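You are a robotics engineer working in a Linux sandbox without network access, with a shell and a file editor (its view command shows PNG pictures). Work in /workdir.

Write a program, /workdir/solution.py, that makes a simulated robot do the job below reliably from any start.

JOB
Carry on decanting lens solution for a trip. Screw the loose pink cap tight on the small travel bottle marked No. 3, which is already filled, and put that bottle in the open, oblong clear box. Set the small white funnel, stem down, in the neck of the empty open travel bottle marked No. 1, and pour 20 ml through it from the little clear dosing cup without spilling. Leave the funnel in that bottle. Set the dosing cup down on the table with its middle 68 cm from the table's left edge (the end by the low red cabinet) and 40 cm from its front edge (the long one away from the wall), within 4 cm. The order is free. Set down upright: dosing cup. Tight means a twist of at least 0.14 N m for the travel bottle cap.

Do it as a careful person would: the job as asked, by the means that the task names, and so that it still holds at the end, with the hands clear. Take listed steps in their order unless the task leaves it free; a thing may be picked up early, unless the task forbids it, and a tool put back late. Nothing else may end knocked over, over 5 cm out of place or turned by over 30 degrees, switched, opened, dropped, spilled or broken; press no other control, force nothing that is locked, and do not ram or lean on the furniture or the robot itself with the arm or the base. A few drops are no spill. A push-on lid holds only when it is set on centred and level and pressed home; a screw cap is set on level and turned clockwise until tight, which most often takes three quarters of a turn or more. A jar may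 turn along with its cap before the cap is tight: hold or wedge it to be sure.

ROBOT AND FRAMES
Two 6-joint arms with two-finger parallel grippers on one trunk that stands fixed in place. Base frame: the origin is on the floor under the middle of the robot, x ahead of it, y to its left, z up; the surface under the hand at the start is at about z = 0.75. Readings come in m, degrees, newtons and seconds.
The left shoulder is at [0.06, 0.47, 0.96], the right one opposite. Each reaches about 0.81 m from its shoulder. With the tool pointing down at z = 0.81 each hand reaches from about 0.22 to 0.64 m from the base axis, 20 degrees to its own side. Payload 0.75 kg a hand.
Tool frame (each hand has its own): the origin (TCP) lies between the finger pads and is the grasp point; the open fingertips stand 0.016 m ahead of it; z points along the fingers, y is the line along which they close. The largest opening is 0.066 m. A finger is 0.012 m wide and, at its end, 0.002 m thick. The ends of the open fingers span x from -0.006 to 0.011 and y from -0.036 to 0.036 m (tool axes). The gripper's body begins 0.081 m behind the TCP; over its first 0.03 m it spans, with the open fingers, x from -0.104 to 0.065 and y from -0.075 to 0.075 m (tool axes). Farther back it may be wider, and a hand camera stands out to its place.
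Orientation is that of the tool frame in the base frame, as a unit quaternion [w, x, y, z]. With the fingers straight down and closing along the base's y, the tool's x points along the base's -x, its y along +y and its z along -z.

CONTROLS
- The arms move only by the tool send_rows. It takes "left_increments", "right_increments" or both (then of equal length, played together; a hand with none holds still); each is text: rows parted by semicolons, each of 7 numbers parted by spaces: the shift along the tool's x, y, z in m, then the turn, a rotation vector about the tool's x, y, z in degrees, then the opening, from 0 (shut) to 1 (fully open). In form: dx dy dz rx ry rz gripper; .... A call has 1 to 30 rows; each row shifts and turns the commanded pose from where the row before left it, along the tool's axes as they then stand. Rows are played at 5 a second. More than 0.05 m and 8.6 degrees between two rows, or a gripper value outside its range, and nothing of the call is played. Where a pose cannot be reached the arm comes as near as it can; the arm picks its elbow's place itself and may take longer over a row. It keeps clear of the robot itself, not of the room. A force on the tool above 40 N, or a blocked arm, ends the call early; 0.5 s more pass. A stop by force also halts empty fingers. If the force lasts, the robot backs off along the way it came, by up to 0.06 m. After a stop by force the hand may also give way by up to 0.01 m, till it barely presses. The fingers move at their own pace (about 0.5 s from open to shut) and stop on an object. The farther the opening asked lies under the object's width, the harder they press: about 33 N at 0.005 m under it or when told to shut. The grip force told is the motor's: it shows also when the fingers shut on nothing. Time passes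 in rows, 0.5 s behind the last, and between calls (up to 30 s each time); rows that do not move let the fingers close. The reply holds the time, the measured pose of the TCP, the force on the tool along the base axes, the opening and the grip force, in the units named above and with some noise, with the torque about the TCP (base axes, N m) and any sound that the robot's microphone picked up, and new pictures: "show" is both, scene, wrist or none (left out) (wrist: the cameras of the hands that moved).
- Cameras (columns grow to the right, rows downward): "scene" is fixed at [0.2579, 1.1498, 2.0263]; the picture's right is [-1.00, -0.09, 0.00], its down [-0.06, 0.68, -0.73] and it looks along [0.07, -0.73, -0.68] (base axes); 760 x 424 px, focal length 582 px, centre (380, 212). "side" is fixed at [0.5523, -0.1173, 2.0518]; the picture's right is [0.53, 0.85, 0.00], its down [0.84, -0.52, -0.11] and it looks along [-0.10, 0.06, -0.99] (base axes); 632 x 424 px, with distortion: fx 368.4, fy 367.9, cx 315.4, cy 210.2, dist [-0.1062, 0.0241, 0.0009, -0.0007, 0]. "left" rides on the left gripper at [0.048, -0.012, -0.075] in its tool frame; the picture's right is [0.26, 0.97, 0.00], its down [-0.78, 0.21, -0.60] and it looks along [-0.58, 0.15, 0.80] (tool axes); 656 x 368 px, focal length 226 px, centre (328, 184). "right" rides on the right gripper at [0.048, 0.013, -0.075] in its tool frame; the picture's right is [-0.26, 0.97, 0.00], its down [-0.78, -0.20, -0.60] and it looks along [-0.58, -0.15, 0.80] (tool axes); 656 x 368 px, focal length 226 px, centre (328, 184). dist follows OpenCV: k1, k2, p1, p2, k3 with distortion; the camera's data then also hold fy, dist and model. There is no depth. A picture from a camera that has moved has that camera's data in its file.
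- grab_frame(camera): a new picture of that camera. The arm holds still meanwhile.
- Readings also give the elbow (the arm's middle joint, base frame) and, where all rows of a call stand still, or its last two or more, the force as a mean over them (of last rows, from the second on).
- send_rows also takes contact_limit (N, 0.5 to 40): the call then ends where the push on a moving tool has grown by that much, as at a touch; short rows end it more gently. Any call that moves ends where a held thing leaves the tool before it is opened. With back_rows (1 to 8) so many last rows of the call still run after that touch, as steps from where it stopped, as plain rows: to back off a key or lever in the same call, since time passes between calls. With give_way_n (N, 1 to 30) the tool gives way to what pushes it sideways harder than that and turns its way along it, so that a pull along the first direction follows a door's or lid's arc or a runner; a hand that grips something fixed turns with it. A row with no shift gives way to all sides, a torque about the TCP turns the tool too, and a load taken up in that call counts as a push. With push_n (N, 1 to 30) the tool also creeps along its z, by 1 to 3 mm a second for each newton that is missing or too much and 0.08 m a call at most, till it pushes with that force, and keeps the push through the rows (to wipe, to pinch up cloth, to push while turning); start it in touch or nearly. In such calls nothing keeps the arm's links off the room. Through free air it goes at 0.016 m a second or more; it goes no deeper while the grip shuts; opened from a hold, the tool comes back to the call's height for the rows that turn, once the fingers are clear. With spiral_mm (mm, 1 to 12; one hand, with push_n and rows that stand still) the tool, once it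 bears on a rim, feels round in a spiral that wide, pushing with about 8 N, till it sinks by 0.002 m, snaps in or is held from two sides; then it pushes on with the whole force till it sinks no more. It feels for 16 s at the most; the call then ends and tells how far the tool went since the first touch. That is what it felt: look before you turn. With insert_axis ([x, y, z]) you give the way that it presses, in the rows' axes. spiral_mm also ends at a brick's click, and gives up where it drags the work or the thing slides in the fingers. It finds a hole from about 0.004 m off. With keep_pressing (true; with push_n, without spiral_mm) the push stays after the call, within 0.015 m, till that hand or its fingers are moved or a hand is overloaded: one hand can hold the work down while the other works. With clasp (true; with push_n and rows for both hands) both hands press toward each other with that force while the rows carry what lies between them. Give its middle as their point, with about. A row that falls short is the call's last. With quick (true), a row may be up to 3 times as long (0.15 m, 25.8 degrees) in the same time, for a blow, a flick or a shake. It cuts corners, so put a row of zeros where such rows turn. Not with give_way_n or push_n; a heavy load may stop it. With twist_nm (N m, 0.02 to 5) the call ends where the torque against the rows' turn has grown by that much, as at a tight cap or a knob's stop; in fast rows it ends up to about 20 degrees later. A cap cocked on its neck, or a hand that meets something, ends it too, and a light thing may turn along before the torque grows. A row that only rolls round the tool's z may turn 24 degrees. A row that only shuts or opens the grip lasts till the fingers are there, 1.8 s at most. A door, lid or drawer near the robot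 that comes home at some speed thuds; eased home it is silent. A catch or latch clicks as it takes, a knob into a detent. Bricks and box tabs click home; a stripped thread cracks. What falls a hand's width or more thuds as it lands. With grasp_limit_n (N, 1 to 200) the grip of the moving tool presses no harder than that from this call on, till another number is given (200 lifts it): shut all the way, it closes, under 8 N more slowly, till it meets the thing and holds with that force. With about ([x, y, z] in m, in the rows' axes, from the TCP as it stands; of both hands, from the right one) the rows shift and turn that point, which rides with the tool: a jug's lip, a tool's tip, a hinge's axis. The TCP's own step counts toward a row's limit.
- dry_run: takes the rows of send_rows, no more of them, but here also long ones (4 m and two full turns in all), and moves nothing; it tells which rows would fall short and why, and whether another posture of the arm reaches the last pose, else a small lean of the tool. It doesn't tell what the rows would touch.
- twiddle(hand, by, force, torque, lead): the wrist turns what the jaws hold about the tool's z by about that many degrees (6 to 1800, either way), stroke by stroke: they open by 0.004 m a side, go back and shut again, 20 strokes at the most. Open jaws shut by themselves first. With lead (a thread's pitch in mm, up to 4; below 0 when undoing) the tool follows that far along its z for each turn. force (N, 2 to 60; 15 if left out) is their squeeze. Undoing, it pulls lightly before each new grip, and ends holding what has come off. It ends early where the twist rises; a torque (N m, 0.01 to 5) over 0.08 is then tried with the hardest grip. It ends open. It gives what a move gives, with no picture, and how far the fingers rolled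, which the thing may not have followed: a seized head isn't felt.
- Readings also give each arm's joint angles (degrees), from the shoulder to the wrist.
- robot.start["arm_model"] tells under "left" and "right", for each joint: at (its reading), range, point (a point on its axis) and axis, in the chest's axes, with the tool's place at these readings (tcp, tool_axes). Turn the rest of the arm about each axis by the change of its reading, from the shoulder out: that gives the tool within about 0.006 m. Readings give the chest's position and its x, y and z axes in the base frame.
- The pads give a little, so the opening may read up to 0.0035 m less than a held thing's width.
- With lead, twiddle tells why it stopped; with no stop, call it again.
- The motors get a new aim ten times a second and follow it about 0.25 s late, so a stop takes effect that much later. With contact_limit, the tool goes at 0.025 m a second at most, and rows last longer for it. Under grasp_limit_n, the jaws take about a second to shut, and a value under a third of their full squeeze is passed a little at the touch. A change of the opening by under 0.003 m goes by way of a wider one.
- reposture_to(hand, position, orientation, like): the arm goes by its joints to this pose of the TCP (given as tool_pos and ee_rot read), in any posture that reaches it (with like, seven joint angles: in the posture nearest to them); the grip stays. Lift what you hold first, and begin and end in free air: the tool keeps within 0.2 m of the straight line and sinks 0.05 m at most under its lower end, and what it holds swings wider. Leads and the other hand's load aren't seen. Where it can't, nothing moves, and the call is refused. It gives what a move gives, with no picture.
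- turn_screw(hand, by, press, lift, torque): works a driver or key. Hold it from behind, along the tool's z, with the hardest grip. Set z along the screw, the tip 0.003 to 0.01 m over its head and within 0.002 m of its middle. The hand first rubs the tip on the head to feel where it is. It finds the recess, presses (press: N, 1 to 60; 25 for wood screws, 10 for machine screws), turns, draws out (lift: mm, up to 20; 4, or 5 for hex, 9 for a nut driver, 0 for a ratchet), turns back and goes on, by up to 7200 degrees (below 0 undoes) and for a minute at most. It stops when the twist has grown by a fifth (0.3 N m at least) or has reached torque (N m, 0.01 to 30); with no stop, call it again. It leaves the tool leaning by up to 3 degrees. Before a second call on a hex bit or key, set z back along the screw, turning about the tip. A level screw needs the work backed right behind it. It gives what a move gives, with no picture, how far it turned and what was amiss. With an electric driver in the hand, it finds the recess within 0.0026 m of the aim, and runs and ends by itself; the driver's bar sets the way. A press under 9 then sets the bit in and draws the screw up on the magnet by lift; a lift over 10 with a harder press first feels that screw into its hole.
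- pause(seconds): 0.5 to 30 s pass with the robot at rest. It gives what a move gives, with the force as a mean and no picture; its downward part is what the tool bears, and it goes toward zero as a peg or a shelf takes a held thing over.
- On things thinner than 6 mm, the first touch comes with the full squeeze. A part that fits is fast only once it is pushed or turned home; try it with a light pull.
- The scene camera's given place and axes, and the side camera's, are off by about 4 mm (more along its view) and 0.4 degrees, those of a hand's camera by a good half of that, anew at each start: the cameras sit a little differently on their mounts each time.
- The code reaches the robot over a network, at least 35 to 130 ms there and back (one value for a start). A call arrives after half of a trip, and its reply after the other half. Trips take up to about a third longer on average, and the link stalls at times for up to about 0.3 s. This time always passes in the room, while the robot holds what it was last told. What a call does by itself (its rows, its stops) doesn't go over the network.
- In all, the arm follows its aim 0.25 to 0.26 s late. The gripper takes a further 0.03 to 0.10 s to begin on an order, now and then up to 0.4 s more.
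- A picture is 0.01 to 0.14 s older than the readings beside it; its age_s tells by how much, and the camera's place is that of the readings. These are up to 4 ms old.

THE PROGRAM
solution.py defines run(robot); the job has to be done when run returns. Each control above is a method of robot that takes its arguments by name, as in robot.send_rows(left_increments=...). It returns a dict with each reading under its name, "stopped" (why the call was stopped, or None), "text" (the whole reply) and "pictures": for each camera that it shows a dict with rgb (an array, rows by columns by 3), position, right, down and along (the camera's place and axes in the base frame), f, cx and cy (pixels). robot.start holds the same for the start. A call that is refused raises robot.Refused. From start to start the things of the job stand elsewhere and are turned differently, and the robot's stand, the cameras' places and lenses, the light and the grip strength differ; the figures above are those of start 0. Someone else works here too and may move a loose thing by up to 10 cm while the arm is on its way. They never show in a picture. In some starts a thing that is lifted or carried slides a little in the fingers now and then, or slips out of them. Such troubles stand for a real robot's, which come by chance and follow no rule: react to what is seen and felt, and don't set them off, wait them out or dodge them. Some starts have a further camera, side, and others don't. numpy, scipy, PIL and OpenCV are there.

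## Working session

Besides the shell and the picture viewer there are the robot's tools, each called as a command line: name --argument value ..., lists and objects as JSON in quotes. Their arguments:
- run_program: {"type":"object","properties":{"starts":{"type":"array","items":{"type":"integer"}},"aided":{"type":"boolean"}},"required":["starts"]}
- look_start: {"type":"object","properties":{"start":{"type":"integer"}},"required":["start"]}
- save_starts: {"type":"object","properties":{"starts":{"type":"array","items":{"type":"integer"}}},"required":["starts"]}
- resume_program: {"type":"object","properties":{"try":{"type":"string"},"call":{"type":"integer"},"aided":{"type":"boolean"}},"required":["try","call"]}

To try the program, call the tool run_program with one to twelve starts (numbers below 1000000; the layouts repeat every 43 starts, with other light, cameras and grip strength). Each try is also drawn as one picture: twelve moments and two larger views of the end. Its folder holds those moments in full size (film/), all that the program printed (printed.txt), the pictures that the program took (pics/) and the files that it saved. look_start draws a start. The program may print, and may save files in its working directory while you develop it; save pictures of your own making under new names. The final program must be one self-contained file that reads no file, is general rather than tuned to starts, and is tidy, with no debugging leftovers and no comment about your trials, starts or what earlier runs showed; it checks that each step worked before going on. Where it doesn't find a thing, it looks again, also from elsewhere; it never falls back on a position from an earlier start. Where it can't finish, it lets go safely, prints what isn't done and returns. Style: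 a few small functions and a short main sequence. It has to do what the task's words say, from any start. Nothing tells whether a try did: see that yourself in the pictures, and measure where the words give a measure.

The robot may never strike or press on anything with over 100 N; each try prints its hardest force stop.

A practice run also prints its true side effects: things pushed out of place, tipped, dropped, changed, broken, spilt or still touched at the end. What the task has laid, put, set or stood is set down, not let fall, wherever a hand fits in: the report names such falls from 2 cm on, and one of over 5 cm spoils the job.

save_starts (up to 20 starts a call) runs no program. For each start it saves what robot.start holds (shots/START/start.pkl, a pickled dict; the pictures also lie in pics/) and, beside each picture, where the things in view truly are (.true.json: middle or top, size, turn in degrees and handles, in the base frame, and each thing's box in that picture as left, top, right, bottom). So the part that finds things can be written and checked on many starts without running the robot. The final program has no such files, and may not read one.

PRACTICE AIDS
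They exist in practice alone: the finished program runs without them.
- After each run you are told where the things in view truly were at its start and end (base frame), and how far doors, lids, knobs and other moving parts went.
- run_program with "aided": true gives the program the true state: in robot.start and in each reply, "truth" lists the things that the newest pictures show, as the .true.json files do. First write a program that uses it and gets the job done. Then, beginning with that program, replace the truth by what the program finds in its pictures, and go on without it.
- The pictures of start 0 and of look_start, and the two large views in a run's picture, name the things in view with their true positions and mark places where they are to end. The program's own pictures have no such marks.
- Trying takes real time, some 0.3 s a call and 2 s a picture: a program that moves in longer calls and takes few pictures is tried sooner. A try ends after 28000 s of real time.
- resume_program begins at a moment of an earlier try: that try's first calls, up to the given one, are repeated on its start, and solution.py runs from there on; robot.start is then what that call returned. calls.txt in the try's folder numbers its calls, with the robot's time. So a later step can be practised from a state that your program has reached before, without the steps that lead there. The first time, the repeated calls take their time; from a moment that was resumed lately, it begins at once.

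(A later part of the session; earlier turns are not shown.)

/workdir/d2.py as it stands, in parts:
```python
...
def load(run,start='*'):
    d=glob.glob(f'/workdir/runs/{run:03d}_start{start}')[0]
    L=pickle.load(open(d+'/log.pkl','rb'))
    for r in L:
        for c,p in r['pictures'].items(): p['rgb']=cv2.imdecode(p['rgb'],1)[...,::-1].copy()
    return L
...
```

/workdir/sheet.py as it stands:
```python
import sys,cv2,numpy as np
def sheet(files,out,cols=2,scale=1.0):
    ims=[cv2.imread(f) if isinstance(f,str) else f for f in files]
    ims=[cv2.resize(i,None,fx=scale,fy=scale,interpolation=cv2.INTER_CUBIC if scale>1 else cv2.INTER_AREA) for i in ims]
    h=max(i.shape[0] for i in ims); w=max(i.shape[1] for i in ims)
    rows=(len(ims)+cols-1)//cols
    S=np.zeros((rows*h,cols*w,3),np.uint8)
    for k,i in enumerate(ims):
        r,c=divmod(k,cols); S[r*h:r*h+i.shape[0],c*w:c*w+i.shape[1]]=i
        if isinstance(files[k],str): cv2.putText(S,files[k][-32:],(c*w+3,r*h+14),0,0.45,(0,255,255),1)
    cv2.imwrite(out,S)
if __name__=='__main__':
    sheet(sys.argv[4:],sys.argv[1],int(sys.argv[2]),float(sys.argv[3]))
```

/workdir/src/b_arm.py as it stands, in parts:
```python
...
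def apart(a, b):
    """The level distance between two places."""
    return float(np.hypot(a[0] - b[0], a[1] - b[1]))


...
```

```bash
cd /workdir; cat src/g_job.py; cat exp/devwrap.py exp/common.py exp/hooks.py; cat build.py; cat d2.py
```

```text
# ---------------------------------------------------------------- the job

TIGHT = 0.25  # N m on the wrist's reading, which has the joint's friction in it
CUP_GOAL = np.array([0.40, -0.68])  # from the table's front left corner
POUR_TILTS = (55, 50)
POUR_ROLLS = (0, 20, 32, 40, 47, 54, 61, 68, 75, 83, 91, 100, 110, 122, 136, 150)


def screw_cap_on(world):
    arm, bottle = world.left, world.full
    shift(world, bottle, lambda spot: workable(world, Grip(arm, -UP, 0), world.capped, spot, bottle))
    take(world, world.cap, grips([arm], [0]))
    hover(world, arm, bottle, (0.15, 0.115), roll=-160)
    arm.home_in(bottle.at(0.083), -UP, arm.load.foot)
    arm.go(bottle.at(0.07), -UP, arm.load.foot, speed=0.03)
    arm.rows([STILL] * 6, push_n=5)
    arm.rows([[0, 0, 0, 0, 0, 15]] * 21, push_n=6)
    for lift in (0.02, SAFE - 0.02):
        arm.go(arm.pose().origin + lift * UP, -UP, speed=0.05 + lift / 2)
    foot = arm.load.foot + 0.063 * UP
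    if locate(arm.view(), BOTTLE, bottle.foot, span=0.006).score > FAIR_FIT:
        raise Trouble("the cap's thread did not take")
    bottle.foot, arm.load = None, Load(world.capped, foot, -UP)
    world.join(world.cap, bottle, world.capped)


def tighten_cap(world):
    """The right hand holds the bottle in the air while the left one turns the cap."""
    left, right = take(world, world.capped, grips([world.left], [0]), lambda grip: grip.arm is world.left), world.right
    left.travel(np.array([0.33, 0.12, 1.0]), -UP, roll=-60)
    check_load(left)
    body = left.pose().place(left.load.foot + 0.026 * left.load.up)
    for back, speed in ((0.12, 0.15), (0.06, 0.1), (0, 0.05)):
        right.go(body, leaning(90), back * UP, speed=speed, within=0.003)
    right.grip(0, 200)
    held = abs(right.read("finger_gap") - world.capped.width) < 0.008
    tight = held and any(left.rows([[0, 0, 0, 0, 0, 2.5]] * 30, twist_nm=TIGHT)["stopped"] for _ in range(3))
    left.aim, left.synced = left.joints(), False
    right.grip(0.066)
    right.go(right.pose().origin, leaning(90), 0.12 * UP, speed=0.1)
    right.park()
    if not tight:
        raise Trouble("the cap did not come tight")


def pack_bottle(world):
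    bottle = world.capped
    arm = take(world, bottle, grips(world.nearest_arms(world.box), (25, 35, 15, 45, 0, 50)),
               lambda grip: workable(world, grip, bottle, on_table(world.box), "box"))
    arm.travel(on_table(world.box), leaning(25), np.array([-0.04, 0.1, 0.28]))
    if not sees_box(world, check_load(arm), world.box):
        raise Trouble("the box is no longer where it was")
    set_down(world, arm, on_table(world.box, 0.002))
    view = arm.view()
    if sample(view.pink, view.project(bottle.at(0.078) + np.mgrid[-1:1:5j, -1:1:5j, 0:1].T * 0.01)).mean() < 0.3:
        raise Trouble("the bottle is not in the box")
    world.things.remove(bottle)


def free_cup(world):
    """Move the cup if the bottle, with the funnel in it, would keep the pouring hand from it."""
    later = copy(world)
    later.join(world.funnel, world.empty, world.funnelled)
    choice = grips(world.nearest_arms(world.cup.foot), POUR_TILTS)
    shift(world, world.cup, lambda spot: first_workable(later, choice, world.cup, spot))


def seat_funnel(world):
    funnel, bottle = world.funnel, world.empty
    arm = take(world, funnel, grips(world.nearest_arms(bottle.foot), (35, 28, 42, 20, 12.5)),
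               lambda grip: workable(world, grip, funnel, bottle.at(0.052), bottle))
    hover(world, arm, bottle, (0.12, 0.095))
    _, tip, up = arm.load
    arm.home_in(bottle.at(0.08), up, tip)
    arm.go(bottle.at(0.07), up, tip, speed=0.025)
    check_load(arm)
    if np.linalg.norm(arm.load.foot - tip) > 0.005:
        raise Trouble("the funnel's stem missed the neck")
    for height in (0.062, 0.054):
        arm.go(bottle.at(height), up, tip, speed=0.025)
    release(arm)
    world.join(funnel, bottle, world.funnelled)
    if not world.sees(arm, world.funnelled):
        raise Trouble("the funnel is not in the bottle")


def tipped(load, roll):
    """With the hand rolled: the vertical and the cup's lip in tool axes, and the lip's height over the funnel."""
    up = about_z(roll) @ load.up
    downhill = load.up * (up @ load.up) - up
    lip = load.foot + CUP[-1, 1] * load.up + CUP[-1, 0] * downhill / max(np.linalg.norm(downhill), 0.3)
    return up, lip, np.interp(angle(up, load.up), [0, 20, 35, 70], [0.06, 0.05, 0.036, 0.026])


def pour(world):
    cup, bottle = world.cup, world.funnelled
    arm = take(world, cup, grips(world.nearest_arms(cup.foot), POUR_TILTS),
               lambda grip: workable(world, grip, cup, bottle.at(SAFE), bottle))
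    hover(world, arm, bottle, (0.15,), back=0.11)
    for roll in POUR_ROLLS:
        up, lip, height = tipped(arm.load, roll)
        arm.go(bottle.at(bottle.height + height), up, lip, speed=0.04 if roll else 0.1, within=0.003)
        arm.rows([STILL] * 3)
    arm.rows([STILL] * 15)
    for roll in (110, 70, 35, 0):
        up, lip, height = tipped(arm.load, roll)
        arm.go(bottle.at(bottle.height + height + 0.005), up, lip, speed=0.1)


def park_cup(world):
    cup, middle = world.cup, on_table(world.corner + CUP_GOAL)
    goal = max([middle] + [middle + about_z(turn) @ [0.012, 0, 0] for turn in range(0, 360, 45)],
               key=lambda spot: min(world.gap(spot, cup), 0.1))
    arm = take(world, cup, grips(world.nearest_arms(goal), (35, 25, 45, 15, 0)),
               lambda grip: workable(world, grip, cup, goal))
    set_down(world, arm, goal)
    if not world.sees(arm, cup) or apart(cup.foot, goal) > 0.025:
        raise Trouble("the cup is not standing at its place")


def run(robot):
    world = World(robot)
    for step in (take_stock, screw_cap_on, tighten_cap, pack_bottle, free_cup, seat_funnel, pour, park_cup):
        step(world)
    for arm in world.arms:
        arm.park()

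# ================= development only
import pickle, traceback, time
np.set_printoptions(precision=4, suppress=True, linewidth=170)
LOG=[]; STATE={'truth':{}, 'n':0}
class Logged:
    def __init__(s, robot):
        s._r=robot; s.start=robot.start; s.Refused=robot.Refused; s._keep('start',{},robot.start)
    def _keep(s,name,args,rep):
        d={k:v for k,v in rep.items() if k!='pictures'}; d['call']=name; d['args']=args
        d['pictures']={c:{k:(v if k!='rgb' else cv2.imencode('.png',v[...,::-1])[1]) for k,v in p.items()} for c,p in (rep.get('pictures') or {}).items()}
        w=STATE.get('world')
        if w: d['arms']={a.side:dict(offsets=a.offsets.tolist(),camera=[a.camera.origin.tolist(),a.camera.axes.tolist()],aim=a.aim.tolist(),opening=a.opening) for a in w.arms}
        LOG.append(d)
        if 't' in rep: STATE['t']=rep['t']
        if rep.get('truth'): STATE['list']=rep['truth']
    def __getattr__(s,name):
        def f(**a):
            rep=getattr(s._r,name)(**a); s._keep(name,a,rep); return rep
        return f
def say(*a): print(f"[{len(LOG)-1} t{STATE.get('t',0):.0f}]",*a)
def mm(v): return np.round(np.asarray(v)*1e3,1)
def truth(name,i=0,lst=None):
    L=[t for t in (lst or STATE['list']) if t['name']==name]
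    return L[i] if len(L)>i else None
def status(arm,tag=''):
    p=arm.pose()
    say(tag,arm.side[0],'tcp',mm(p.origin),'lag',np.round(arm.aim-arm.joints(),1),'q',np.round(arm.joints(),0),'F',arm.read('wrist_force'),'M',arm.read('moment'),'gap',arm.read('finger_gap'),arm.read('finger_force'),arm.readings['stopped'] or '')
_locate=locate
def locate(view,shape,foot,*a,**k):
    fit=_locate(view,shape,foot,*a,**k)
    STATE.setdefault('scores',[]).append(round(float(fit.score),2))
    if STATE.get('step')!='take_stock':
        px=outline(view,shape,fit.foot,fit.axis)[1]; c=px.mean(0); r=int(max(40,0.75*np.ptp(px,axis=0).max())); z=300/(2*r)
        M=np.array([[z,0,150-z*c[0]],[0,z,150-z*c[1]]])
        im=cv2.warpAffine(view.picture['rgb'][...,::-1].copy(),M,(300,300),flags=cv2.INTER_CUBIC)
        for p in px: cv2.circle(im,tuple(np.round(M@[*p,1]).astype(int).tolist()),1,(0,255,0),-1)
        cv2.putText(im,f"c{len(LOG)-1} s{fit.score:.2f}",(3,14),0,0.5,(255,255,255),1)
        STATE.setdefault('fits',[]).append(im)
    return fit
def dump():
    pickle.dump(LOG,open('log.pkl','wb'))
    F=STATE.get('fits',[])
    for k in range(0,len(F),24):
        f=F[k:k+24]; f=f+[np.zeros_like(f[0])]*(-len(f)%6)
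        cv2.imwrite(f'fits{k//24}.jpg',cv2.resize(np.vstack([np.hstack(f[i:i+6]) for i in range(0,len(f),6)]),None,fx=.8,fy=.8,interpolation=cv2.INTER_AREA))
_init=World.__init__
def _winit(s,robot):
    _init(s,robot); STATE['world']=s
World.__init__=_winit
def restore(robot,arms):
    pics=robot.start.setdefault('pictures',{}) or {}
    dummy=dict(position=[0,0,0],right=[1,0,0],down=[0,1,0],along=[0,0,1])
    robot.start=dict(robot.start,pictures={'left':dummy,'right':dummy,**pics})
    w=World(robot)
    for a in w.arms:
        d=arms.get(a.side,{})
        for k,v in d.items(): setattr(a,k,Pose(np.array(v[0]),np.array(v[1])) if k=='camera' else v if k=='opening' else np.array(v))
    return w
_run=run
def run(robot):
    try: _run(Logged(robot))
    except Trouble: pass
    except Exception: print(traceback.format_exc()[-900:])
    finally: dump()
NAMES=dict(cap=('travel bottle cap',0),b3=('travel bottle',0),b1=('travel bottle',1),funnel=('small funnel',0),cup=('dosing cup',0),box=('travel box',0))
def st(arm,tag,*names):
    ts=[truth(*NAMES[n]) for n in names]
    say(tag,arm.side[0],'tcp',mm(arm.pose().origin),'q',np.round(arm.joints()),'F',arm.read('wrist_force'),'M',arm.read('moment'),'gap',arm.read('finger_gap'),arm.read('finger_force'),[t and (t['centre'],t['yaw'],t['tilt']) for t in ts])
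KEY={'the pink cap':'cap','bottle No. 3':'b3','bottle No. 1':'b1','the funnel':'funnel','the dosing cup':'cup','the capped bottle':'b3','the bottle with the funnel':'b1'}
NOTES=[]
def note(*a): NOTES.append(f"[{len(LOG)-1} t{STATE.get('t',0):.0f}] "+' '.join(str(x) for x in a)); open('dev.txt','w').write('\n'.join(NOTES)+'\n')
def true_of(thing,near):
    L=[t for t in STATE.get('list',[]) if t['name']==NAMES[KEY[thing.name]][0] and 'centre' in t]
    return min(L,key=lambda t:apart(t['centre'],near)) if L else None
def im(v): return np.round(mm(v)).astype(int)
_sees=World.sees
def sees(s,arm,thing,view=None):
    old=thing.foot; STATE['scores']=[]; ok=_sees(s,arm,thing,view); t=true_of(thing,thing.foot)
    if STATE.get('step')!='take_stock': note('  sees',arm.side[0],KEY[thing.name],ok,STATE['scores'],'moved',mm(thing.foot-old),'err',t and (im(thing.foot-t['centre'])[:2],t['tilt']))
    return ok
World.sees=sees
def capturn(arm):
    L=[[t for t in STATE.get('list',[]) if t['name']==n and 'centre' in t and apart(t['centre'],arm.pose().origin)<0.03] for n in ('travel bottle cap','travel bottle')]
    return 'rel %.0f'%((L[0][0]['yaw']-L[1][0]['yaw'])%360) if all(L) else ''
_check_load=check_load
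def check_load(arm):
    old=arm.load; STATE['scores']=[]
    try: return _check_load(arm)
    finally:
        new=arm.load or old; t=true_of(old.thing,arm.pose().origin)
        note('  load',arm.side[0],KEY[old.thing.name],STATE['scores'],'foot',mm(new.foot),'up',np.round(np.degrees(np.cross(new.up,arm.up)),1),'gap',arm.read('finger_gap'),'true tilt',t and t['tilt'],'z',t and t['centre'][2],capturn(arm))
def traced(name,show=lambda *a,**k:''):
    f=globals()[name]
    def g(*a,**k):
        note(name,show(*a,**k))
        if show.__code__.co_argcount==0: STATE['step']=name
        try: return f(*a,**k)
        except Trouble as e:
            if not getattr(e,'told',0): e.told=1; note('TROUBLE',e); say('TROUBLE in',name,e)
            raise
    globals()[name]=g
for n in ('take_stock','screw_cap_on','tighten_cap','pack_bottle','free_cup','seat_funnel','pour','park_cup'): traced(n)
traced('pick',lambda w,g,t:(KEY[t.name],g.arm.side,round(angle(g.up,-UP)),g.roll))
traced('set_down',lambda w,a,f,*r:(a.side,im(f).tolist()))
traced('find',lambda w,*t:[KEY[x.name] for x in t])
_call=Arm.call
def call(s,control,**a):
    r=_call(s,control,**a)
    if r['stopped'] or 'short' in r['text'] or 'push_n' in a or 'twist_nm' in a or 'hear' in r['text'] or 'sound' in r['text']:
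        note('  call',s.side[0],r['stopped'],[l[:150] for l in r['text'].split('\n') if not l.startswith(('left','right','t:','chest'))][:3],'tcp',im(s.pose().origin),'q5',round(s.joints()[5]),'F',s.read('wrist_force'),'M',s.read('moment'))
    return r
Arm.call=call
import sys,glob
parts=sorted(glob.glob('/workdir/src/*.py'))
args=sys.argv[1:]
s='\n\n'.join(open(p).read().rstrip()+'\n' for p in parts)
for a in args:
    if a!='final': s+='\n\n'+open(f'/workdir/exp/{a}.py').read()
if 'final' not in args: s+=open('/workdir/exp/devwrap.py').read()
compile(s,'solution.py','exec')
open('/workdir/solution.py','w').write(s); print(len(s.splitlines()),'lines')
import pickle,glob,json,sys
exec(''.join(open(p).read()+'\n' for p in sorted(glob.glob('/workdir/src/*.py'))))
from sheet import sheet
np.set_printoptions(precision=4,suppress=True,linewidth=170)
def mm(v): return np.round(np.asarray(v)*1e3,1)
def load(run,start='*'):
    d=glob.glob(f'/workdir/runs/{run:03d}_start{start}')[0]
    L=pickle.load(open(d+'/log.pkl','rb'))
    for r in L:
        for c,p in r['pictures'].items(): p['rgb']=cv2.imdecode(p['rgb'],1)[...,::-1].copy()
    return L
def shot(s):
    st=pickle.load(open(f'/workdir/shots/{s}/start.pkl','rb'))
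    T={}
    for c in st['pictures']:
        for t in json.load(open(f'/workdir/shots/{s}/pics/000_{c}.true.json'))['things']:
            T[(t['name'],tuple(t.get('centre',t.get('top'))))]=t
    return st,list(T.values())
def logview(r,side):
    a=Arm(None,side,r); d=r['arms'][side]; a.offsets=np.array(d['offsets']); a.camera=Pose(*map(np.array,d['camera']))
    return a,View(r['pictures'][side],a.pose().then(a.camera))
def zoom(view,centre,r,size=500):
    z=size/(2*r); M=np.array([[z,0,size/2-z*centre[0]],[0,z,size/2-z*centre[1]]])
    return cv2.warpAffine(view.picture['rgb'][...,::-1].copy(),M,(size,size),flags=cv2.INTER_CUBIC),M
def dots(im,M,px,col):
    for p in px: cv2.circle(im,tuple(np.round(M@[*p,1]).astype(int).tolist()),1,col,-1)
```

```bash
cd /workdir; for s in 0 2 3; do echo == $s; cat runs/020_start$s/dev.txt; done
```

```text
== 0
[0 t0] take_stock 
[0 t0] find ['cap', 'b3', 'b1', 'funnel', 'cup']
[67 t189] screw_cap_on 
[67 t189] pick ('cap', 'left', 0, 0)
[69 t194]   sees l cap True [0.89, 0.89] moved [ 0.7 -0.7 -0.6] err (array([-6,  1]), 0)
[72 t199]   sees l cap True [0.92, 0.92] moved [-1.4  1.  -0.7] err (array([-7,  2]), 0)
[78 t211]   load l cap [0.57] foot [ 0.1 -0.1 22.9] up [-0.8 -0.7  0. ] gap 0.0251 true tilt 0 z 0.884 
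[82 t229]   load l cap [0.46] foot [-0.1 -0.  23.2] up [-0.2 -0.3 -0. ] gap 0.0251 true tilt 1 z 0.912 rel 42
[82 t229]   sees l b3 True [0.51, 0.51] moved [-1.6  1.1 -2. ] err (array([-8,  3]), 0)
[84 t231]   load l cap [0.42] foot [-0.2  0.  23.4] up [ 0.  -0.1 -0. ] gap 0.0251 true tilt 2 z 0.873 rel 42
[84 t231]   sees l b3 True [0.49, 0.49] moved [-0.8 -0.5 -0.9] err (array([-8,  2]), 0)
[91 t243]   call l None [] tcp [533 260 838] q5 -160 F [-0.9, 1.2, 9.6] M [0.15, 0.47, -0.07]
[92 t248]   call l None [] tcp [534 258 836] q5 154 F [-3.3, 1.5, 10.5] M [0.28, 0.33, -0.08]
[96 t254] tighten_cap 
[101 t274]   load l b3 [0.56] foot [ 0.5 -0.2 85.3] up [-0.1 -0.4  0. ] gap 0.0251 true tilt 0 z 0.957 rel 99
[107 t302]   call l stopped in row 25 (left hand): the torque grew by the amount asked; the commanded pose is now the measured one ['stopped in row 25 (left hand): the torque grew by the amount asked; the commanded pose is now the measured one'] tcp [ 329  123 1008] q5 -2 F [-3.1, 4.8, -4.8] M [-0.24, -0.32, 0.01]
[111 t316] pack_bottle 
[111 t316] set_down ('left', [325, 115, 750])
[115 t321]   load l b3 [0.6] foot [-0.2 -0.6 84.8] up [-0.2  0.7  0. ] gap 0.0251 true tilt 1 z 0.812 rel 41
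[121 t331]   sees l b3 True [0.8, 0.8] moved [0.2 0.1 0.2] err (array([-10,   3]), 0)
[121 t331] pick ('b3', 'right', 45, None)
[124 t341]   sees r b3 True [0.67, 0.67] moved [-0.  -1.2 -0.9] err (array([-10,   2]), 0)
[127 t346]   sees r b3 True [0.71, 0.71] moved [-1.1 -2.4  0.7] err (array([-11,   0]), 0)
[133 t359]   load r b3 [0.49] foot [55.2  0.2 55.7] up [ 0.1 -0.2 -0.1] gap 0.025 true tilt 1 z 0.905 rel 41
[136 t366]   load r b3 [0.37] foot [55.   0.  56.1] up [  0.1 -19.9  -0. ] gap 0.025 true tilt 20 z 0.95 rel 44
[136 t366] set_down ('right', [580, -23, 752])
[139 t373]   load r b3 [0.17] foot [55.   0.  56.1] up [0. 0. 0.] gap 0.025 true tilt 1 z 0.818 rel 41
[145 t383] free_cup 
[145 t383] seat_funnel 
[145 t383] pick ('funnel', 'right', 35, None)
[148 t387]   sees r funnel True [0.88, 0.88] moved [-1.1  1.4  0.2] err (array([-8,  3]), 0)
[151 t392]   sees r funnel True [0.86, 0.86] moved [-0.9 -0.1 -0.2] err (array([-9,  3]), 0)
[157 t405]   load r funnel [0.66] foot [29.9 -0.3 46.2] up [-0.2  3.6  0.2] gap 0.047 true tilt 3 z 0.893 
[159 t410]   load r funnel [0.78] foot [30.  -0.4 46.2] up [-0.1 -0.   0. ] gap 0.047 true tilt 1 z 0.904 
[159 t410]   sees r b1 True [0.44, 0.44] moved [ 0.5  2.1 -0.9] err (array([-7,  3]), 0)
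[161 t412]   load r funnel [0.79] foot [29.9 -0.4 46.2] up [ 0. -0. -0.] gap 0.047 true tilt 0 z 0.878 
[161 t412]   sees r b1 True [0.65, 0.65] moved [-0.5 -0.3  0.7] err (array([-8,  2]), 0)
[165 t418]   call r stopped in row 6 (right hand): the held thing left the tool; the commanded pose is now the measured one ['stopped in row 6 (right hand): the held thing left the tool; the commanded pose is now the measured one'] tcp [358 -40 875] q5 -1 F [0.6, -0.1, -0.3] M [0.02, 0.02, -0.01]
[165 t418] TROUBLE the right arm was held up: stopped in row 6 (right hand): the held thing left the tool; the commanded pose is now the measured one
== 2
[0 t0] take_stock 
[0 t0] find ['cap', 'b3', 'b1', 'funnel', 'cup']
[65 t189] screw_cap_on 
[65 t189] pick ('cap', 'left', 0, 0)
[67 t193]   sees l cap True [0.91, 0.91] moved [ 1.2 -0.6 -1. ] err (array([ 1, -1]), 0)
[70 t199]   sees l cap True [0.93, 0.93] moved [-0.8  0.4  0.1] err (array([0, 0]), 0)
[76 t211]   load l cap [0.49] foot [-1.1 -0.  21.1] up [-0.2 -0.2  0. ] gap 0.0248 true tilt 1 z 0.883 
[80 t228]   load l cap [0.51] foot [-1.1  0.  20.7] up [-0.2 -0.1  0. ] gap 0.0248 true tilt 0 z 0.912 rel 96
[80 t228]   sees l b3 True [0.57, 0.57] moved [-1.2 -0.  -1.9] err (array([0, 0]), 0)
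[82 t231]   load l cap [0.4] foot [-1.1  0.  20.7] up [ 0.  -0.1 -0. ] gap 0.0248 true tilt 0 z 0.876 rel 96
[82 t231]   sees l b3 True [0.59, 0.59] moved [ 0.4 -1.3 -0.7] err (array([ 0, -2]), 0)
[87 t239]   call l None [] tcp [451 241 836] q5 -160 F [1.1, -0.8, 11.9] M [0.11, -0.02, -0.07]
[88 t244]   call l None [] tcp [451 241 833] q5 154 F [1.0, -0.6, 10.7] M [0.26, 0.31, -0.04]
[92 t250] tighten_cap 
[96 t269]   load l b3 [0.48] foot [-9.6  3.3 85.3] up [ 1.7  4.7 -0. ] gap 0.0248 true tilt 1 z 0.956 rel 174
[102 t297]   call l None [] tcp [332 120 999] q5 14 F [2.6, -2.6, 4.5] M [0.52, 0.1, 0.27]
[103 t307]   call l None [] tcp [330 117 999] q5 88 F [-3.4, 1.1, -2.8] M [-0.35, -0.1, 0.48]
[104 t313]   call l stopped in row 23 (left hand): the held thing left the tool; the commanded pose is now the measured one ['stopped in row 23 (left hand): the held thing left the tool; the commanded pose is now the measured one'] tcp [331 116 999] q5 141 F [-2.9, 3.7, -2.6] M [-0.25, -0.14, 0.04]
[105 t314]   call r None ['heard: thud'] tcp [320 132 936] q5 -3 F [0.5, 1.1, -2.0] M [0.34, -0.1, 0.0]
[108 t326] pack_bottle 
[108 t326] set_down ('left', [310, 130, 750])
[112 t333]   load l b3 [] foot [-9.6  3.3 85.3] up [0. 0. 0.] gap 0.0 true tilt 90 z 0.767 
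[112 t333] TROUBLE the capped bottle is not in the hand
== 3
[0 t0] take_stock 
[0 t0] find ['cap', 'b3', 'b1', 'funnel', 'cup']
[64 t184] screw_cap_on 
[64 t184] pick ('b3', 'left', 25, None)
[66 t189]   sees l b3 True [0.74, 0.74] moved [-0.7  0.6  0.3] err (array([0, 1]), 0)
[69 t192]   sees l b3 True [0.68, 0.68] moved [-0.3  0.1 -0.2] err (array([-1,  1]), 0)
[79 t209]   load l b3 [0.34] foot [21.1 -0.  42.4] up [-0.  0.  0.] gap 0.0328 true tilt 1 z 0.912 
[79 t209] set_down ('left', [430, 115, 750])
[82 t215]   load l b3 [0.4] foot [21.3 -0.1 42.4] up [-0.1 -0.   0. ] gap 0.0328 true tilt 0 z 0.813 
[88 t226]   sees l b3 True [0.68, 0.68] moved [ 0.4 -0.6  0.3] err (array([-1,  0]), 0)
[88 t226] pick ('cap', 'left', 0, 0)
[91 t231]   sees l cap True [0.85, 0.85] moved [ 0.  -1.1 -0.6] err (array([ 0, -2]), 0)
[94 t236]   sees l cap True [0.9, 0.9] moved [-0.2  0.4 -0.2] err (array([ 0, -1]), 0)
[100 t248]   load l cap [0.55] foot [ 0.4  0.1 22.4] up [-0.5 -0.5  0. ] gap 0.0254 true tilt 1 z 0.883 
[104 t266]   load l cap [0.45] foot [ 0.2  0.2 22.5] up [-0.  -0.2 -0. ] gap 0.0254 true tilt 1 z 0.911 rel 251
[104 t266]   sees l b3 True [0.64, 0.64] moved [-1.2  1.8 -3. ] err (array([-2,  2]), 0)
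[106 t269]   load l cap [0.4] foot [ 0.1  0.2 22.7] up [-0.  -0.2 -0. ] gap 0.0254 true tilt 1 z 0.872 rel 252
[106 t269]   sees l b3 True [0.53, 0.53] moved [-0.1 -0.9  1.5] err (array([-2,  1]), 0)
[112 t278]   call l None [] tcp [431 114 838] q5 -160 F [-2.4, 2.0, 9.8] M [0.19, 0.19, 0.07]
[113 t283]   call l None [] tcp [431 113 835] q5 154 F [5.2, -5.3, 11.0] M [0.34, 0.51, 0.14]
[117 t289] tighten_cap 
[122 t310]   load l b3 [0.57] foot [ 0.2 -0.9 84.2] up [-0.7  0.1  0. ] gap 0.0254 true tilt 1 z 0.957 rel 304
[129 t338]   call l stopped in row 24 (left hand): the torque grew by the amount asked; the commanded pose is now the measured one ['stopped in row 24 (left hand): the torque grew by the amount asked; the commanded pose is now the measured one'] tcp [ 329  123 1006] q5 -4 F [-4.5, 5.0, -4.3] M [-0.43, -0.21, -0.11]
[133 t352] pack_bottle 
[133 t352] set_down ('left', [340, 130, 750])
[137 t358]   load l b3 [0.64] foot [ 1.6 -0.7 83.7] up [ 0.2 -0.6 -0. ] gap 0.025 true tilt 1 z 0.813 rel 252
[143 t368]   sees l b3 True [0.81, 0.81] moved [ 0.9 -0.8  0.1] err (array([-1,  1]), 0)
[143 t368] pick ('b3', 'right', 45, None)
[146 t379]   sees r b3 True [0.75, 0.75] moved [-0.6 -0.8 -0.5] err (array([-2,  0]), 0)
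[149 t384]   sees r b3 True [0.71, 0.71] moved [ 0.2 -0.4  0.2] err (array([-1,  0]), 0)
[155 t397]   load r b3 [0.51] foot [53.5 -0.7 56.4] up [-0.4  0.5  0.4] gap 0.0254 true tilt 1 z 0.908 rel 252
[157 t404]   load r b3 [0.34] foot [52.2 -2.4 60.1] up [ -0.8 -20.7   0.4] gap 0.0254 true tilt 20 z 0.949 rel 255
[157 t404] set_down ('right', [648, -49, 752])
[160 t411]   load r b3 [0.16] foot [52.2 -2.4 60.1] up [0. 0. 0.] gap 0.0254 true tilt 1 z 0.81 rel 251
[166 t422] free_cup 
[166 t422] seat_funnel 
[166 t422] pick ('funnel', 'left', 28, None)
[170 t434]   sees l funnel True [0.9, 0.9] moved [-1.3  0.1 -0.2] err (array([-1, -1]), 0)
[173 t437]   sees l funnel True [0.88, 0.88] moved [0.1 0.2 0.1] err (array([-1,  0]), 0)
[178 t445]   call l None [] tcp [248  26 807] q5 1 F [-3.6, 8.0, 4.3] M [0.36, 0.15, -0.05]
[178 t445] TROUBLE the left arm was held up: out of reach
```

View /workdir/runs/020_start2/film.png

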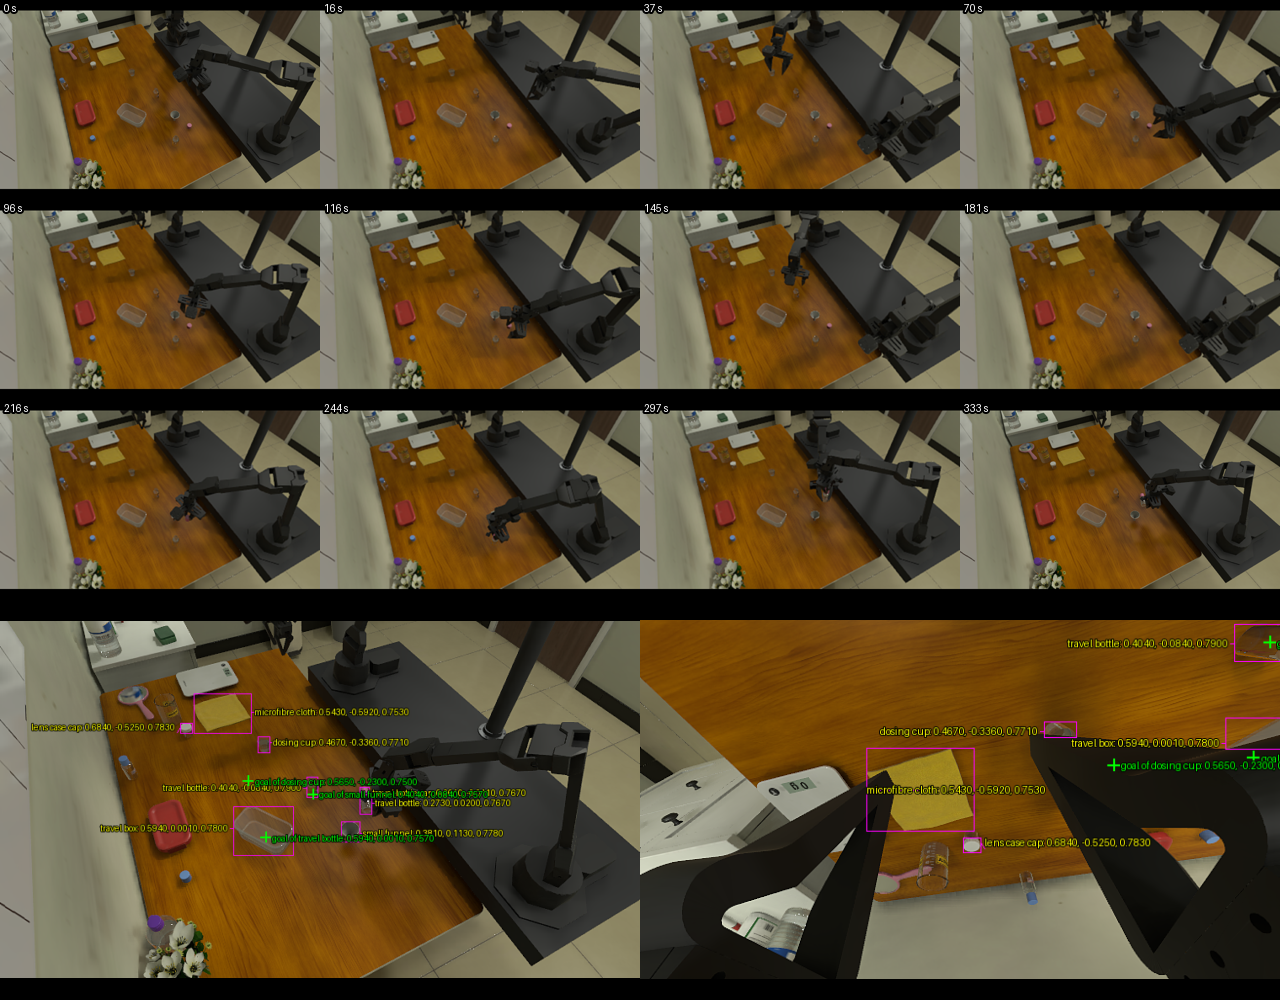

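```bash
cd /workdir; ls runs/020_start2 runs/020_start2/pics | head -80; cat > q1.py <<'E'
from d2 import *
L=load(20,2)
for i in range(85,108):
    r=L[i]
    print(i,round(r['t']),r['call'],{k:(v if 'incr' not in k else len(v.split(';'))) for k,v in r['args'].items() if k not in('position','like','orientation')},r['left_tool_pos'],r['left_finger_gap'],r['left_finger_force'],r['right_finger_gap'],r['right_finger_force'],[ (t['name'][-3:],t['centre'],t['yaw'],t['tilt']) for t in r.get('truth',[]) if 'centre' in t and t['name'].startswith('travel bottle') and apart(t['centre'],r['left_tool_pos'])<0.06] if r['pictures'] else '')
L=load(20,3)
print(L[178]['text'])
print(L[177]['text'])
E
python3 q1.py
```

```text
runs/020_start2:
calls.txt
dev.txt
film
film.png
fits0.jpg
log.pkl
pics
printed.txt
solution.py

runs/020_start2/pics:
000_left.json
000_left.png
000_right.json
000_right.png
000_scene.json
000_scene.png
000_side.json
000_side.png
006_scene.json
006_scene.png
007_side.json
007_side.png
009_left.json
009_left.png
012_left.json
012_left.png
014_left.json
014_left.png
018_right.json
018_right.png
021_right.json
021_right.png
023_right.json
023_right.png
026_right.json
026_right.png
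030_left.json
030_left.png
033_left.json
033_left.png
035_left.json
035_left.png
039_right.json
039_right.png
042_right.json
042_right.png
046_left.json
046_left.png
050_left.json
050_left.png
054_left.json
054_left.png
056_left.json
056_left.png
059_left.json
059_left.png
064_right.json
064_right.png
068_right.json
068_right.png
072_right.json
072_right.png
074_right.json
074_right.png
077_right.json
077_right.png
081_right.json
081_right.png
084_left.json
084_left.png
087_left.json
087_left.png
090_left.json
090_left.png
097_left.json
097_left.png
102_left.json
102_left.png
85 236 send_rows {'left_increments': 3} [0.4485, 0.2446, 0.8568] 0.0248 32.8 0.066 0.0 
86 237 send_rows {'left_increments': 6} [0.4493, 0.2447, 0.8401] 0.0248 33.4 0.066 0.0 
87 239 send_rows {'left_increments': 6, 'push_n': 5} [0.4512, 0.2441, 0.8374] 0.0248 33.2 0.066 0.1 
88 244 send_rows {'left_increments': 21, 'push_n': 6} [0.4511, 0.2436, 0.835] 0.0248 33.5 0.066 0.0 
89 245 reposture_to {'hand': 'left'} [0.4512, 0.2435, 0.8349] 0.0248 32.7 0.066 0.0 
90 247 send_rows {'left_increments': 6} [0.4493, 0.2446, 0.8475] 0.0248 32.9 0.066 0.1 
91 249 send_rows {'left_increments': 9} [0.4474, 0.2435, 0.9521] 0.0248 33.0 0.066 0.0 
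92 250 send_rows {'left_increments': 1, 'show': 'wrist'} [0.4476, 0.2434, 0.9526] 0.0248 33.1 0.066 0.1 [('tle', [0.448, 0.243, 0.907], -43.0, 1), ('cap', [0.448, 0.243, 0.941], 131.0, 1)]
93 256 send_rows {'left_increments': 28} [0.4066, 0.2038, 0.9675] 0.0248 32.8 0.066 0.0 
94 262 send_rows {'left_increments': 28} [0.3686, 0.1634, 0.9864] 0.0248 33.5 0.066 0.0 
95 269 send_rows {'left_increments': 28} [0.3276, 0.121, 1.0017] 0.0248 33.5 0.066 0.1 
96 269 send_rows {'left_increments': 1, 'show': 'wrist'} [0.3277, 0.1209, 1.0018] 0.0248 32.9 0.066 0.2 [('tle', [0.332, 0.119, 0.956], 149.0, 1), ('cap', [0.331, 0.119, 0.99], -37.0, 1)]
97 275 send_rows {'right_increments': 23} [0.3283, 0.1205, 1.0019] 0.0248 32.6 0.066 0.2 
98 280 send_rows {'right_increments': 23} [0.3285, 0.1202, 1.0018] 0.0248 33.3 0.066 0.1 
99 282 send_rows {'right_increments': 8} [0.3286, 0.1202, 1.0017] 0.0248 32.8 0.066 0.1 
100 286 send_rows {'right_increments': 16} [0.3287, 0.1201, 1.0015] 0.0248 33.1 0.066 0.1 
101 288 send_rows {'right_increments': 8, 'grasp_limit_n': 200} [0.3292, 0.1199, 1.0013] 0.0248 33.0 0.029 32.7 
102 297 send_rows {'left_increments': 30, 'twist_nm': 0.25} [0.3305, 0.1214, 1.0003] 0.0248 33.3 0.0289 33.1 
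103 307 send_rows {'left_increments': 30, 'twist_nm': 0.25} [0.3288, 0.1184, 1.0004] 0.0239 33.5 0.0263 33.0 
104 313 send_rows {'left_increments': 30, 'twist_nm': 0.25} [0.33, 0.1176, 1.001] 0.0 25.4 0.0254 33.0 
105 314 send_rows {'right_increments': 3} [0.33, 0.1176, 1.0011] 0.0 25.7 0.0657 0.0 
106 318 send_rows {'right_increments': 15} [0.3302, 0.1176, 1.0013] 0.0 25.7 0.0657 0.0 
107 322 send_rows {'right_increments': 18} [0.3303, 0.1176, 1.0015] 0.0 26.1 0.0657 0.0 
t: 444.6
left_tool_pos: [0.2438, 0.0217, 0.8089]
left_ee_rot: [0.217, 0.552, 0.793, -0.138]
left_wrist_force: [-3.6, 8.0, 4.3]
left_moment: [0.36, 0.15, -0.05]
left_finger_gap: 0.0659
left_finger_force: 0.1
left_joint angles: [67.8, 25.7, 0.0, 112.1, -0.9, 12.4, -1.1]
left_elbow: [0.129, 0.2999, 1.2039]
left hand out of reach, approached as far as the arm can: row 1 (row 1: the arm would meet the robot's body; short by 0.004 m and 0.0 degrees)
right_tool_pos: [0.3172, -0.4651, 1.0261]
right_ee_rot: [-0.008, 0.027, 0.999, 0.042]
right_wrist_force: [5.2, -0.1, -0.5]
right_moment: [0.01, -0.15, -0.01]
right_finger_gap: 0.0659
right_finger_force: 0.0
right_joint angles: [-2.6, -18.2, 0.0, 115.6, 4.8, 83.7, -0.2]
right_elbow: [0.0229, -0.4681, 1.2639]
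left joints allow a turn about the tool's z of: [0.0, -110.0]
chest position: [-0.0001, -0.0001, 0.96]
chest axes: [[1.0, 0.0, 0.0], [0.0, 1.0, 0.0], [0.0, 0.0, 1.0]]
t: 443.8
left_tool_pos: [0.2437, 0.0218, 0.8087]
left_ee_rot: [0.217, 0.552, 0.793, -0.138]
left_wrist_force: [-3.5, 9.8, 5.3]
left_moment: [0.44, 0.14, -0.06]
left_finger_gap: 0.0659
left_finger_force: 0.0
left_joint angles: [67.8, 25.7, 0.0, 112.1, -0.9, 12.4, -1.1]
left_elbow: [0.129, 0.2999, 1.2039]
right_tool_pos: [0.3173, -0.4653, 1.0258]
right_ee_rot: [-0.009, 0.026, 0.999, 0.042]
right_wrist_force: [6.1, 0.2, -1.6]
right_moment: [0.01, -0.15, -0.05]
right_finger_gap: 0.0659
right_finger_force: 0.0
right_joint angles: [-2.6, -18.2, 0.0, 115.6, 4.8, 83.7, -0.2]
right_elbow: [0.0229, -0.4681, 1.2639]
left joints allow a turn about the tool's z of: [0.0, -110.0]
chest position: [-0.0001, -0.0001, 0.96]
chest axes: [[1.0, 0.0, 0.0], [0.0, 1.0, 0.0], [0.0, 0.0, 1.0]]
```

View /workdir/runs/020_start2/fits0.jpg

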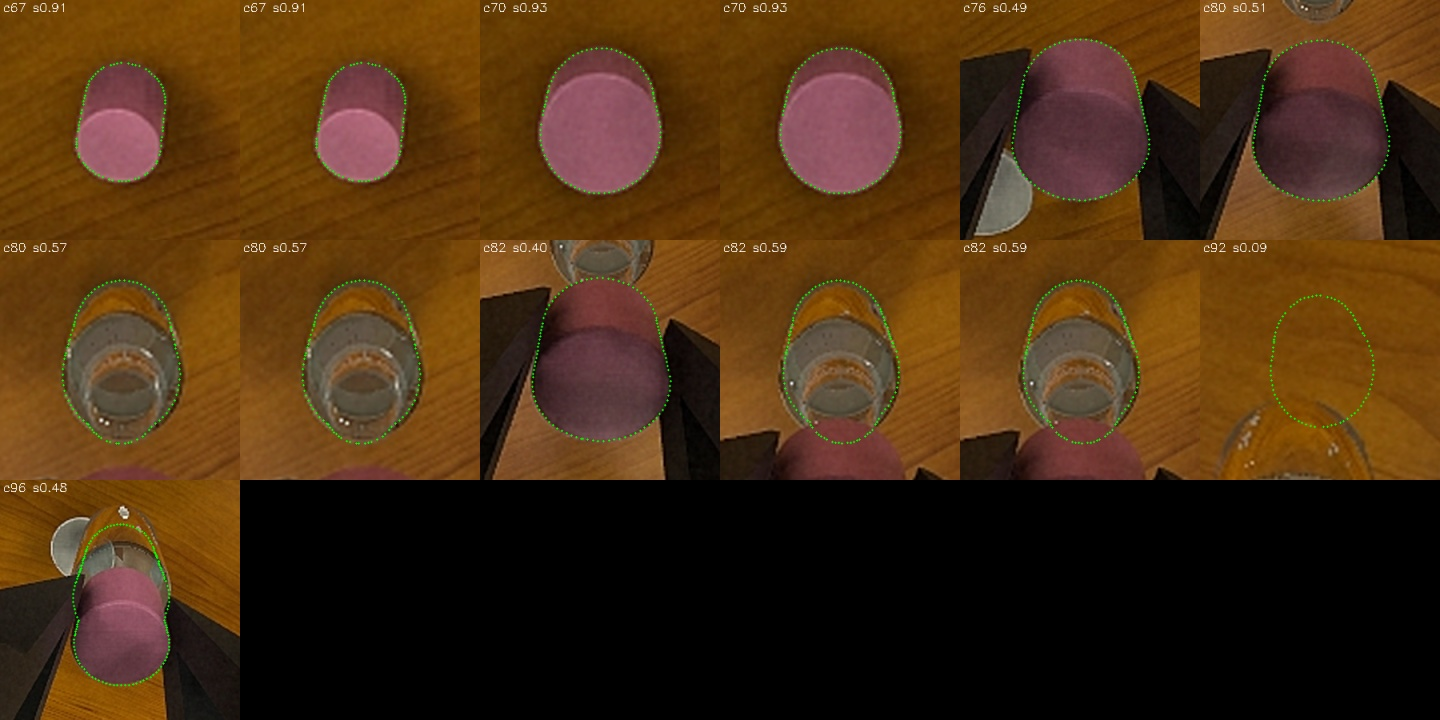

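```bash
cd /workdir; cat > q1.py <<'E'
from d2 import *
L=load(20,0)
for i in range(150,166):
    r=L[i]
    print(i,round(r['t'],1),r['call'],{k:(v if 'incr' not in k else len(v.split(';'))) for k,v in r['args'].items() if k not in('position','like','orientation')},r['right_tool_pos'],r['right_finger_gap'],r['right_finger_force'],r['right_wrist_force'],[ (t['name'][-3:],t['centre'],t['yaw'],t['tilt']) for t in r.get('truth',[]) if 'centre' in t and apart(t['centre'],r['right_tool_pos'])<0.04] if r['pictures'] else '')
print(L[165]['text'])
E
python3 q1.py; tail -5 runs/020_start0/printed.txt; ls runs/020_start0/film
```

```text
150 391.1 send_rows {'right_increments': 5} [0.4261, 0.0294, 0.8681] 0.066 0.0 [0.6, 0.5, 5.9] 
151 391.9 send_rows {'right_increments': 1, 'show': 'wrist'} [0.4258, 0.0294, 0.8669] 0.066 0.1 [-0.9, -1.3, 5.1] [('nel', [0.454, 0.057, 0.778], 42.0, 0)]
152 393.5 send_rows {'right_increments': 3} [0.4257, 0.0293, 0.8664] 0.066 0.0 [-2.3, -1.4, 5.2] 
153 395.5 send_rows {'right_increments': 7} [0.4395, 0.0473, 0.8309] 0.066 0.0 [-11.4, -16.2, 2.9] 
154 397.7 send_rows {'right_increments': 8} [0.4494, 0.0596, 0.8086] 0.066 0.0 [-12.9, -17.8, 4.0] 
155 401.1 send_rows {'right_increments': 8, 'grasp_limit_n': 7} [0.4501, 0.0603, 0.809] 0.0473 6.5 [-7.2, -9.2, 3.7] 
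156 404.1 send_rows {'right_increments': 12} [0.4468, 0.0613, 0.9224] 0.047 5.9 [-1.0, -0.4, -8.2] 
157 404.9 send_rows {'right_increments': 1, 'show': 'wrist'} [0.4469, 0.0615, 0.9232] 0.047 5.8 [0.5, 0.5, -8.4] [('nel', [0.452, 0.057, 0.893], 42.0, 3)]
158 409.0 send_rows {'right_increments': 17} [0.3629, -0.0392, 0.9337] 0.047 5.8 [11.5, 14.0, -2.6] 
159 409.9 send_rows {'right_increments': 1, 'show': 'wrist'} [0.3628, -0.0393, 0.9337] 0.047 5.2 [10.8, 14.4, -2.9] [('nel', [0.367, -0.044, 0.904], 42.0, 1), ('tle', [0.365, -0.044, 0.79], 59.0, 0)]
160 411.7 send_rows {'right_increments': 4} [0.3626, -0.0371, 0.9083] 0.047 6.1 [2.8, 1.0, 7.1] 
161 412.5 send_rows {'right_increments': 1, 'show': 'wrist'} [0.3624, -0.0371, 0.908] 0.047 6.6 [2.0, 0.9, 6.7] [('nel', [0.366, -0.042, 0.878], 42.0, 0), ('tle', [0.365, -0.044, 0.79], 59.0, 0)]
162 413.9 send_rows {'right_increments': 2} [0.362, -0.0376, 0.9034] 0.047 6.3 [0.6, 2.4, 6.4] 
163 415.1 send_rows {'right_increments': 3} [0.362, -0.0386, 0.896] 0.047 6.1 [1.8, 3.8, 6.2] 
164 416.1 send_rows {'right_increments': 2} [0.3625, -0.0387, 0.8925] 0.047 6.3 [0.7, 2.7, 6.4] 
165 418.2 send_rows {'right_increments': 6} [0.3626, -0.0385, 0.8781] 0.0442 5.1 [0.6, -0.1, -0.3] 
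t: 418.2
left_tool_pos: [0.3374, 0.4619, 1.032]
left_ee_rot: [0.042, -0.018, 0.998, -0.037]
left_wrist_force: [2.4, 0.0, 2.5]
left_moment: [0.0, 0.32, -0.04]
left_finger_gap: 0.066
left_finger_force: 0.0
left_joint angles: [-1.4, -18.3, 0.0, 114.6, 4.3, 79.0, 0.0]
left_elbow: [0.022, 0.4691, 1.2641]
right_tool_pos: [0.3626, -0.0385, 0.8781]
right_ee_rot: [0.253, -0.45, 0.847, 0.128]
right_wrist_force: [0.6, -0.1, -0.3]
right_moment: [0.02, 0.02, -0.01]
right_finger_gap: 0.0442
right_finger_force: 5.1
right_joint angles: [55.0, 22.6, 0.0, 101.5, -0.2, 23.1, -0.8]
right_elbow: [0.158, -0.3309, 1.214]
right joints allow a turn about the tool's z of: [170.0, -170.0]
chest position: [-0.0, -0.0, 0.96]
chest axes: [[1.0, 0.0, 0.0], [0.0, 1.0, 0.0], [0.0, 0.0, 1.0]]
stopped in row 6 (right hand): the held thing left the tool; the commanded pose is now the measured one
[165 t418] TROUBLE in seat_funnel the right arm was held up: stopped in row 6 (right hand): the held thing left the tool; the commanded pose is now the measured one
00_0s.png
01_15s.png
02_61s.png
03_86s.png
04_103s.png
05_130s.png
06_161s.png
07_210s.png
08_249s.png
09_302s.png
10_372s.png
11_418s.png
```

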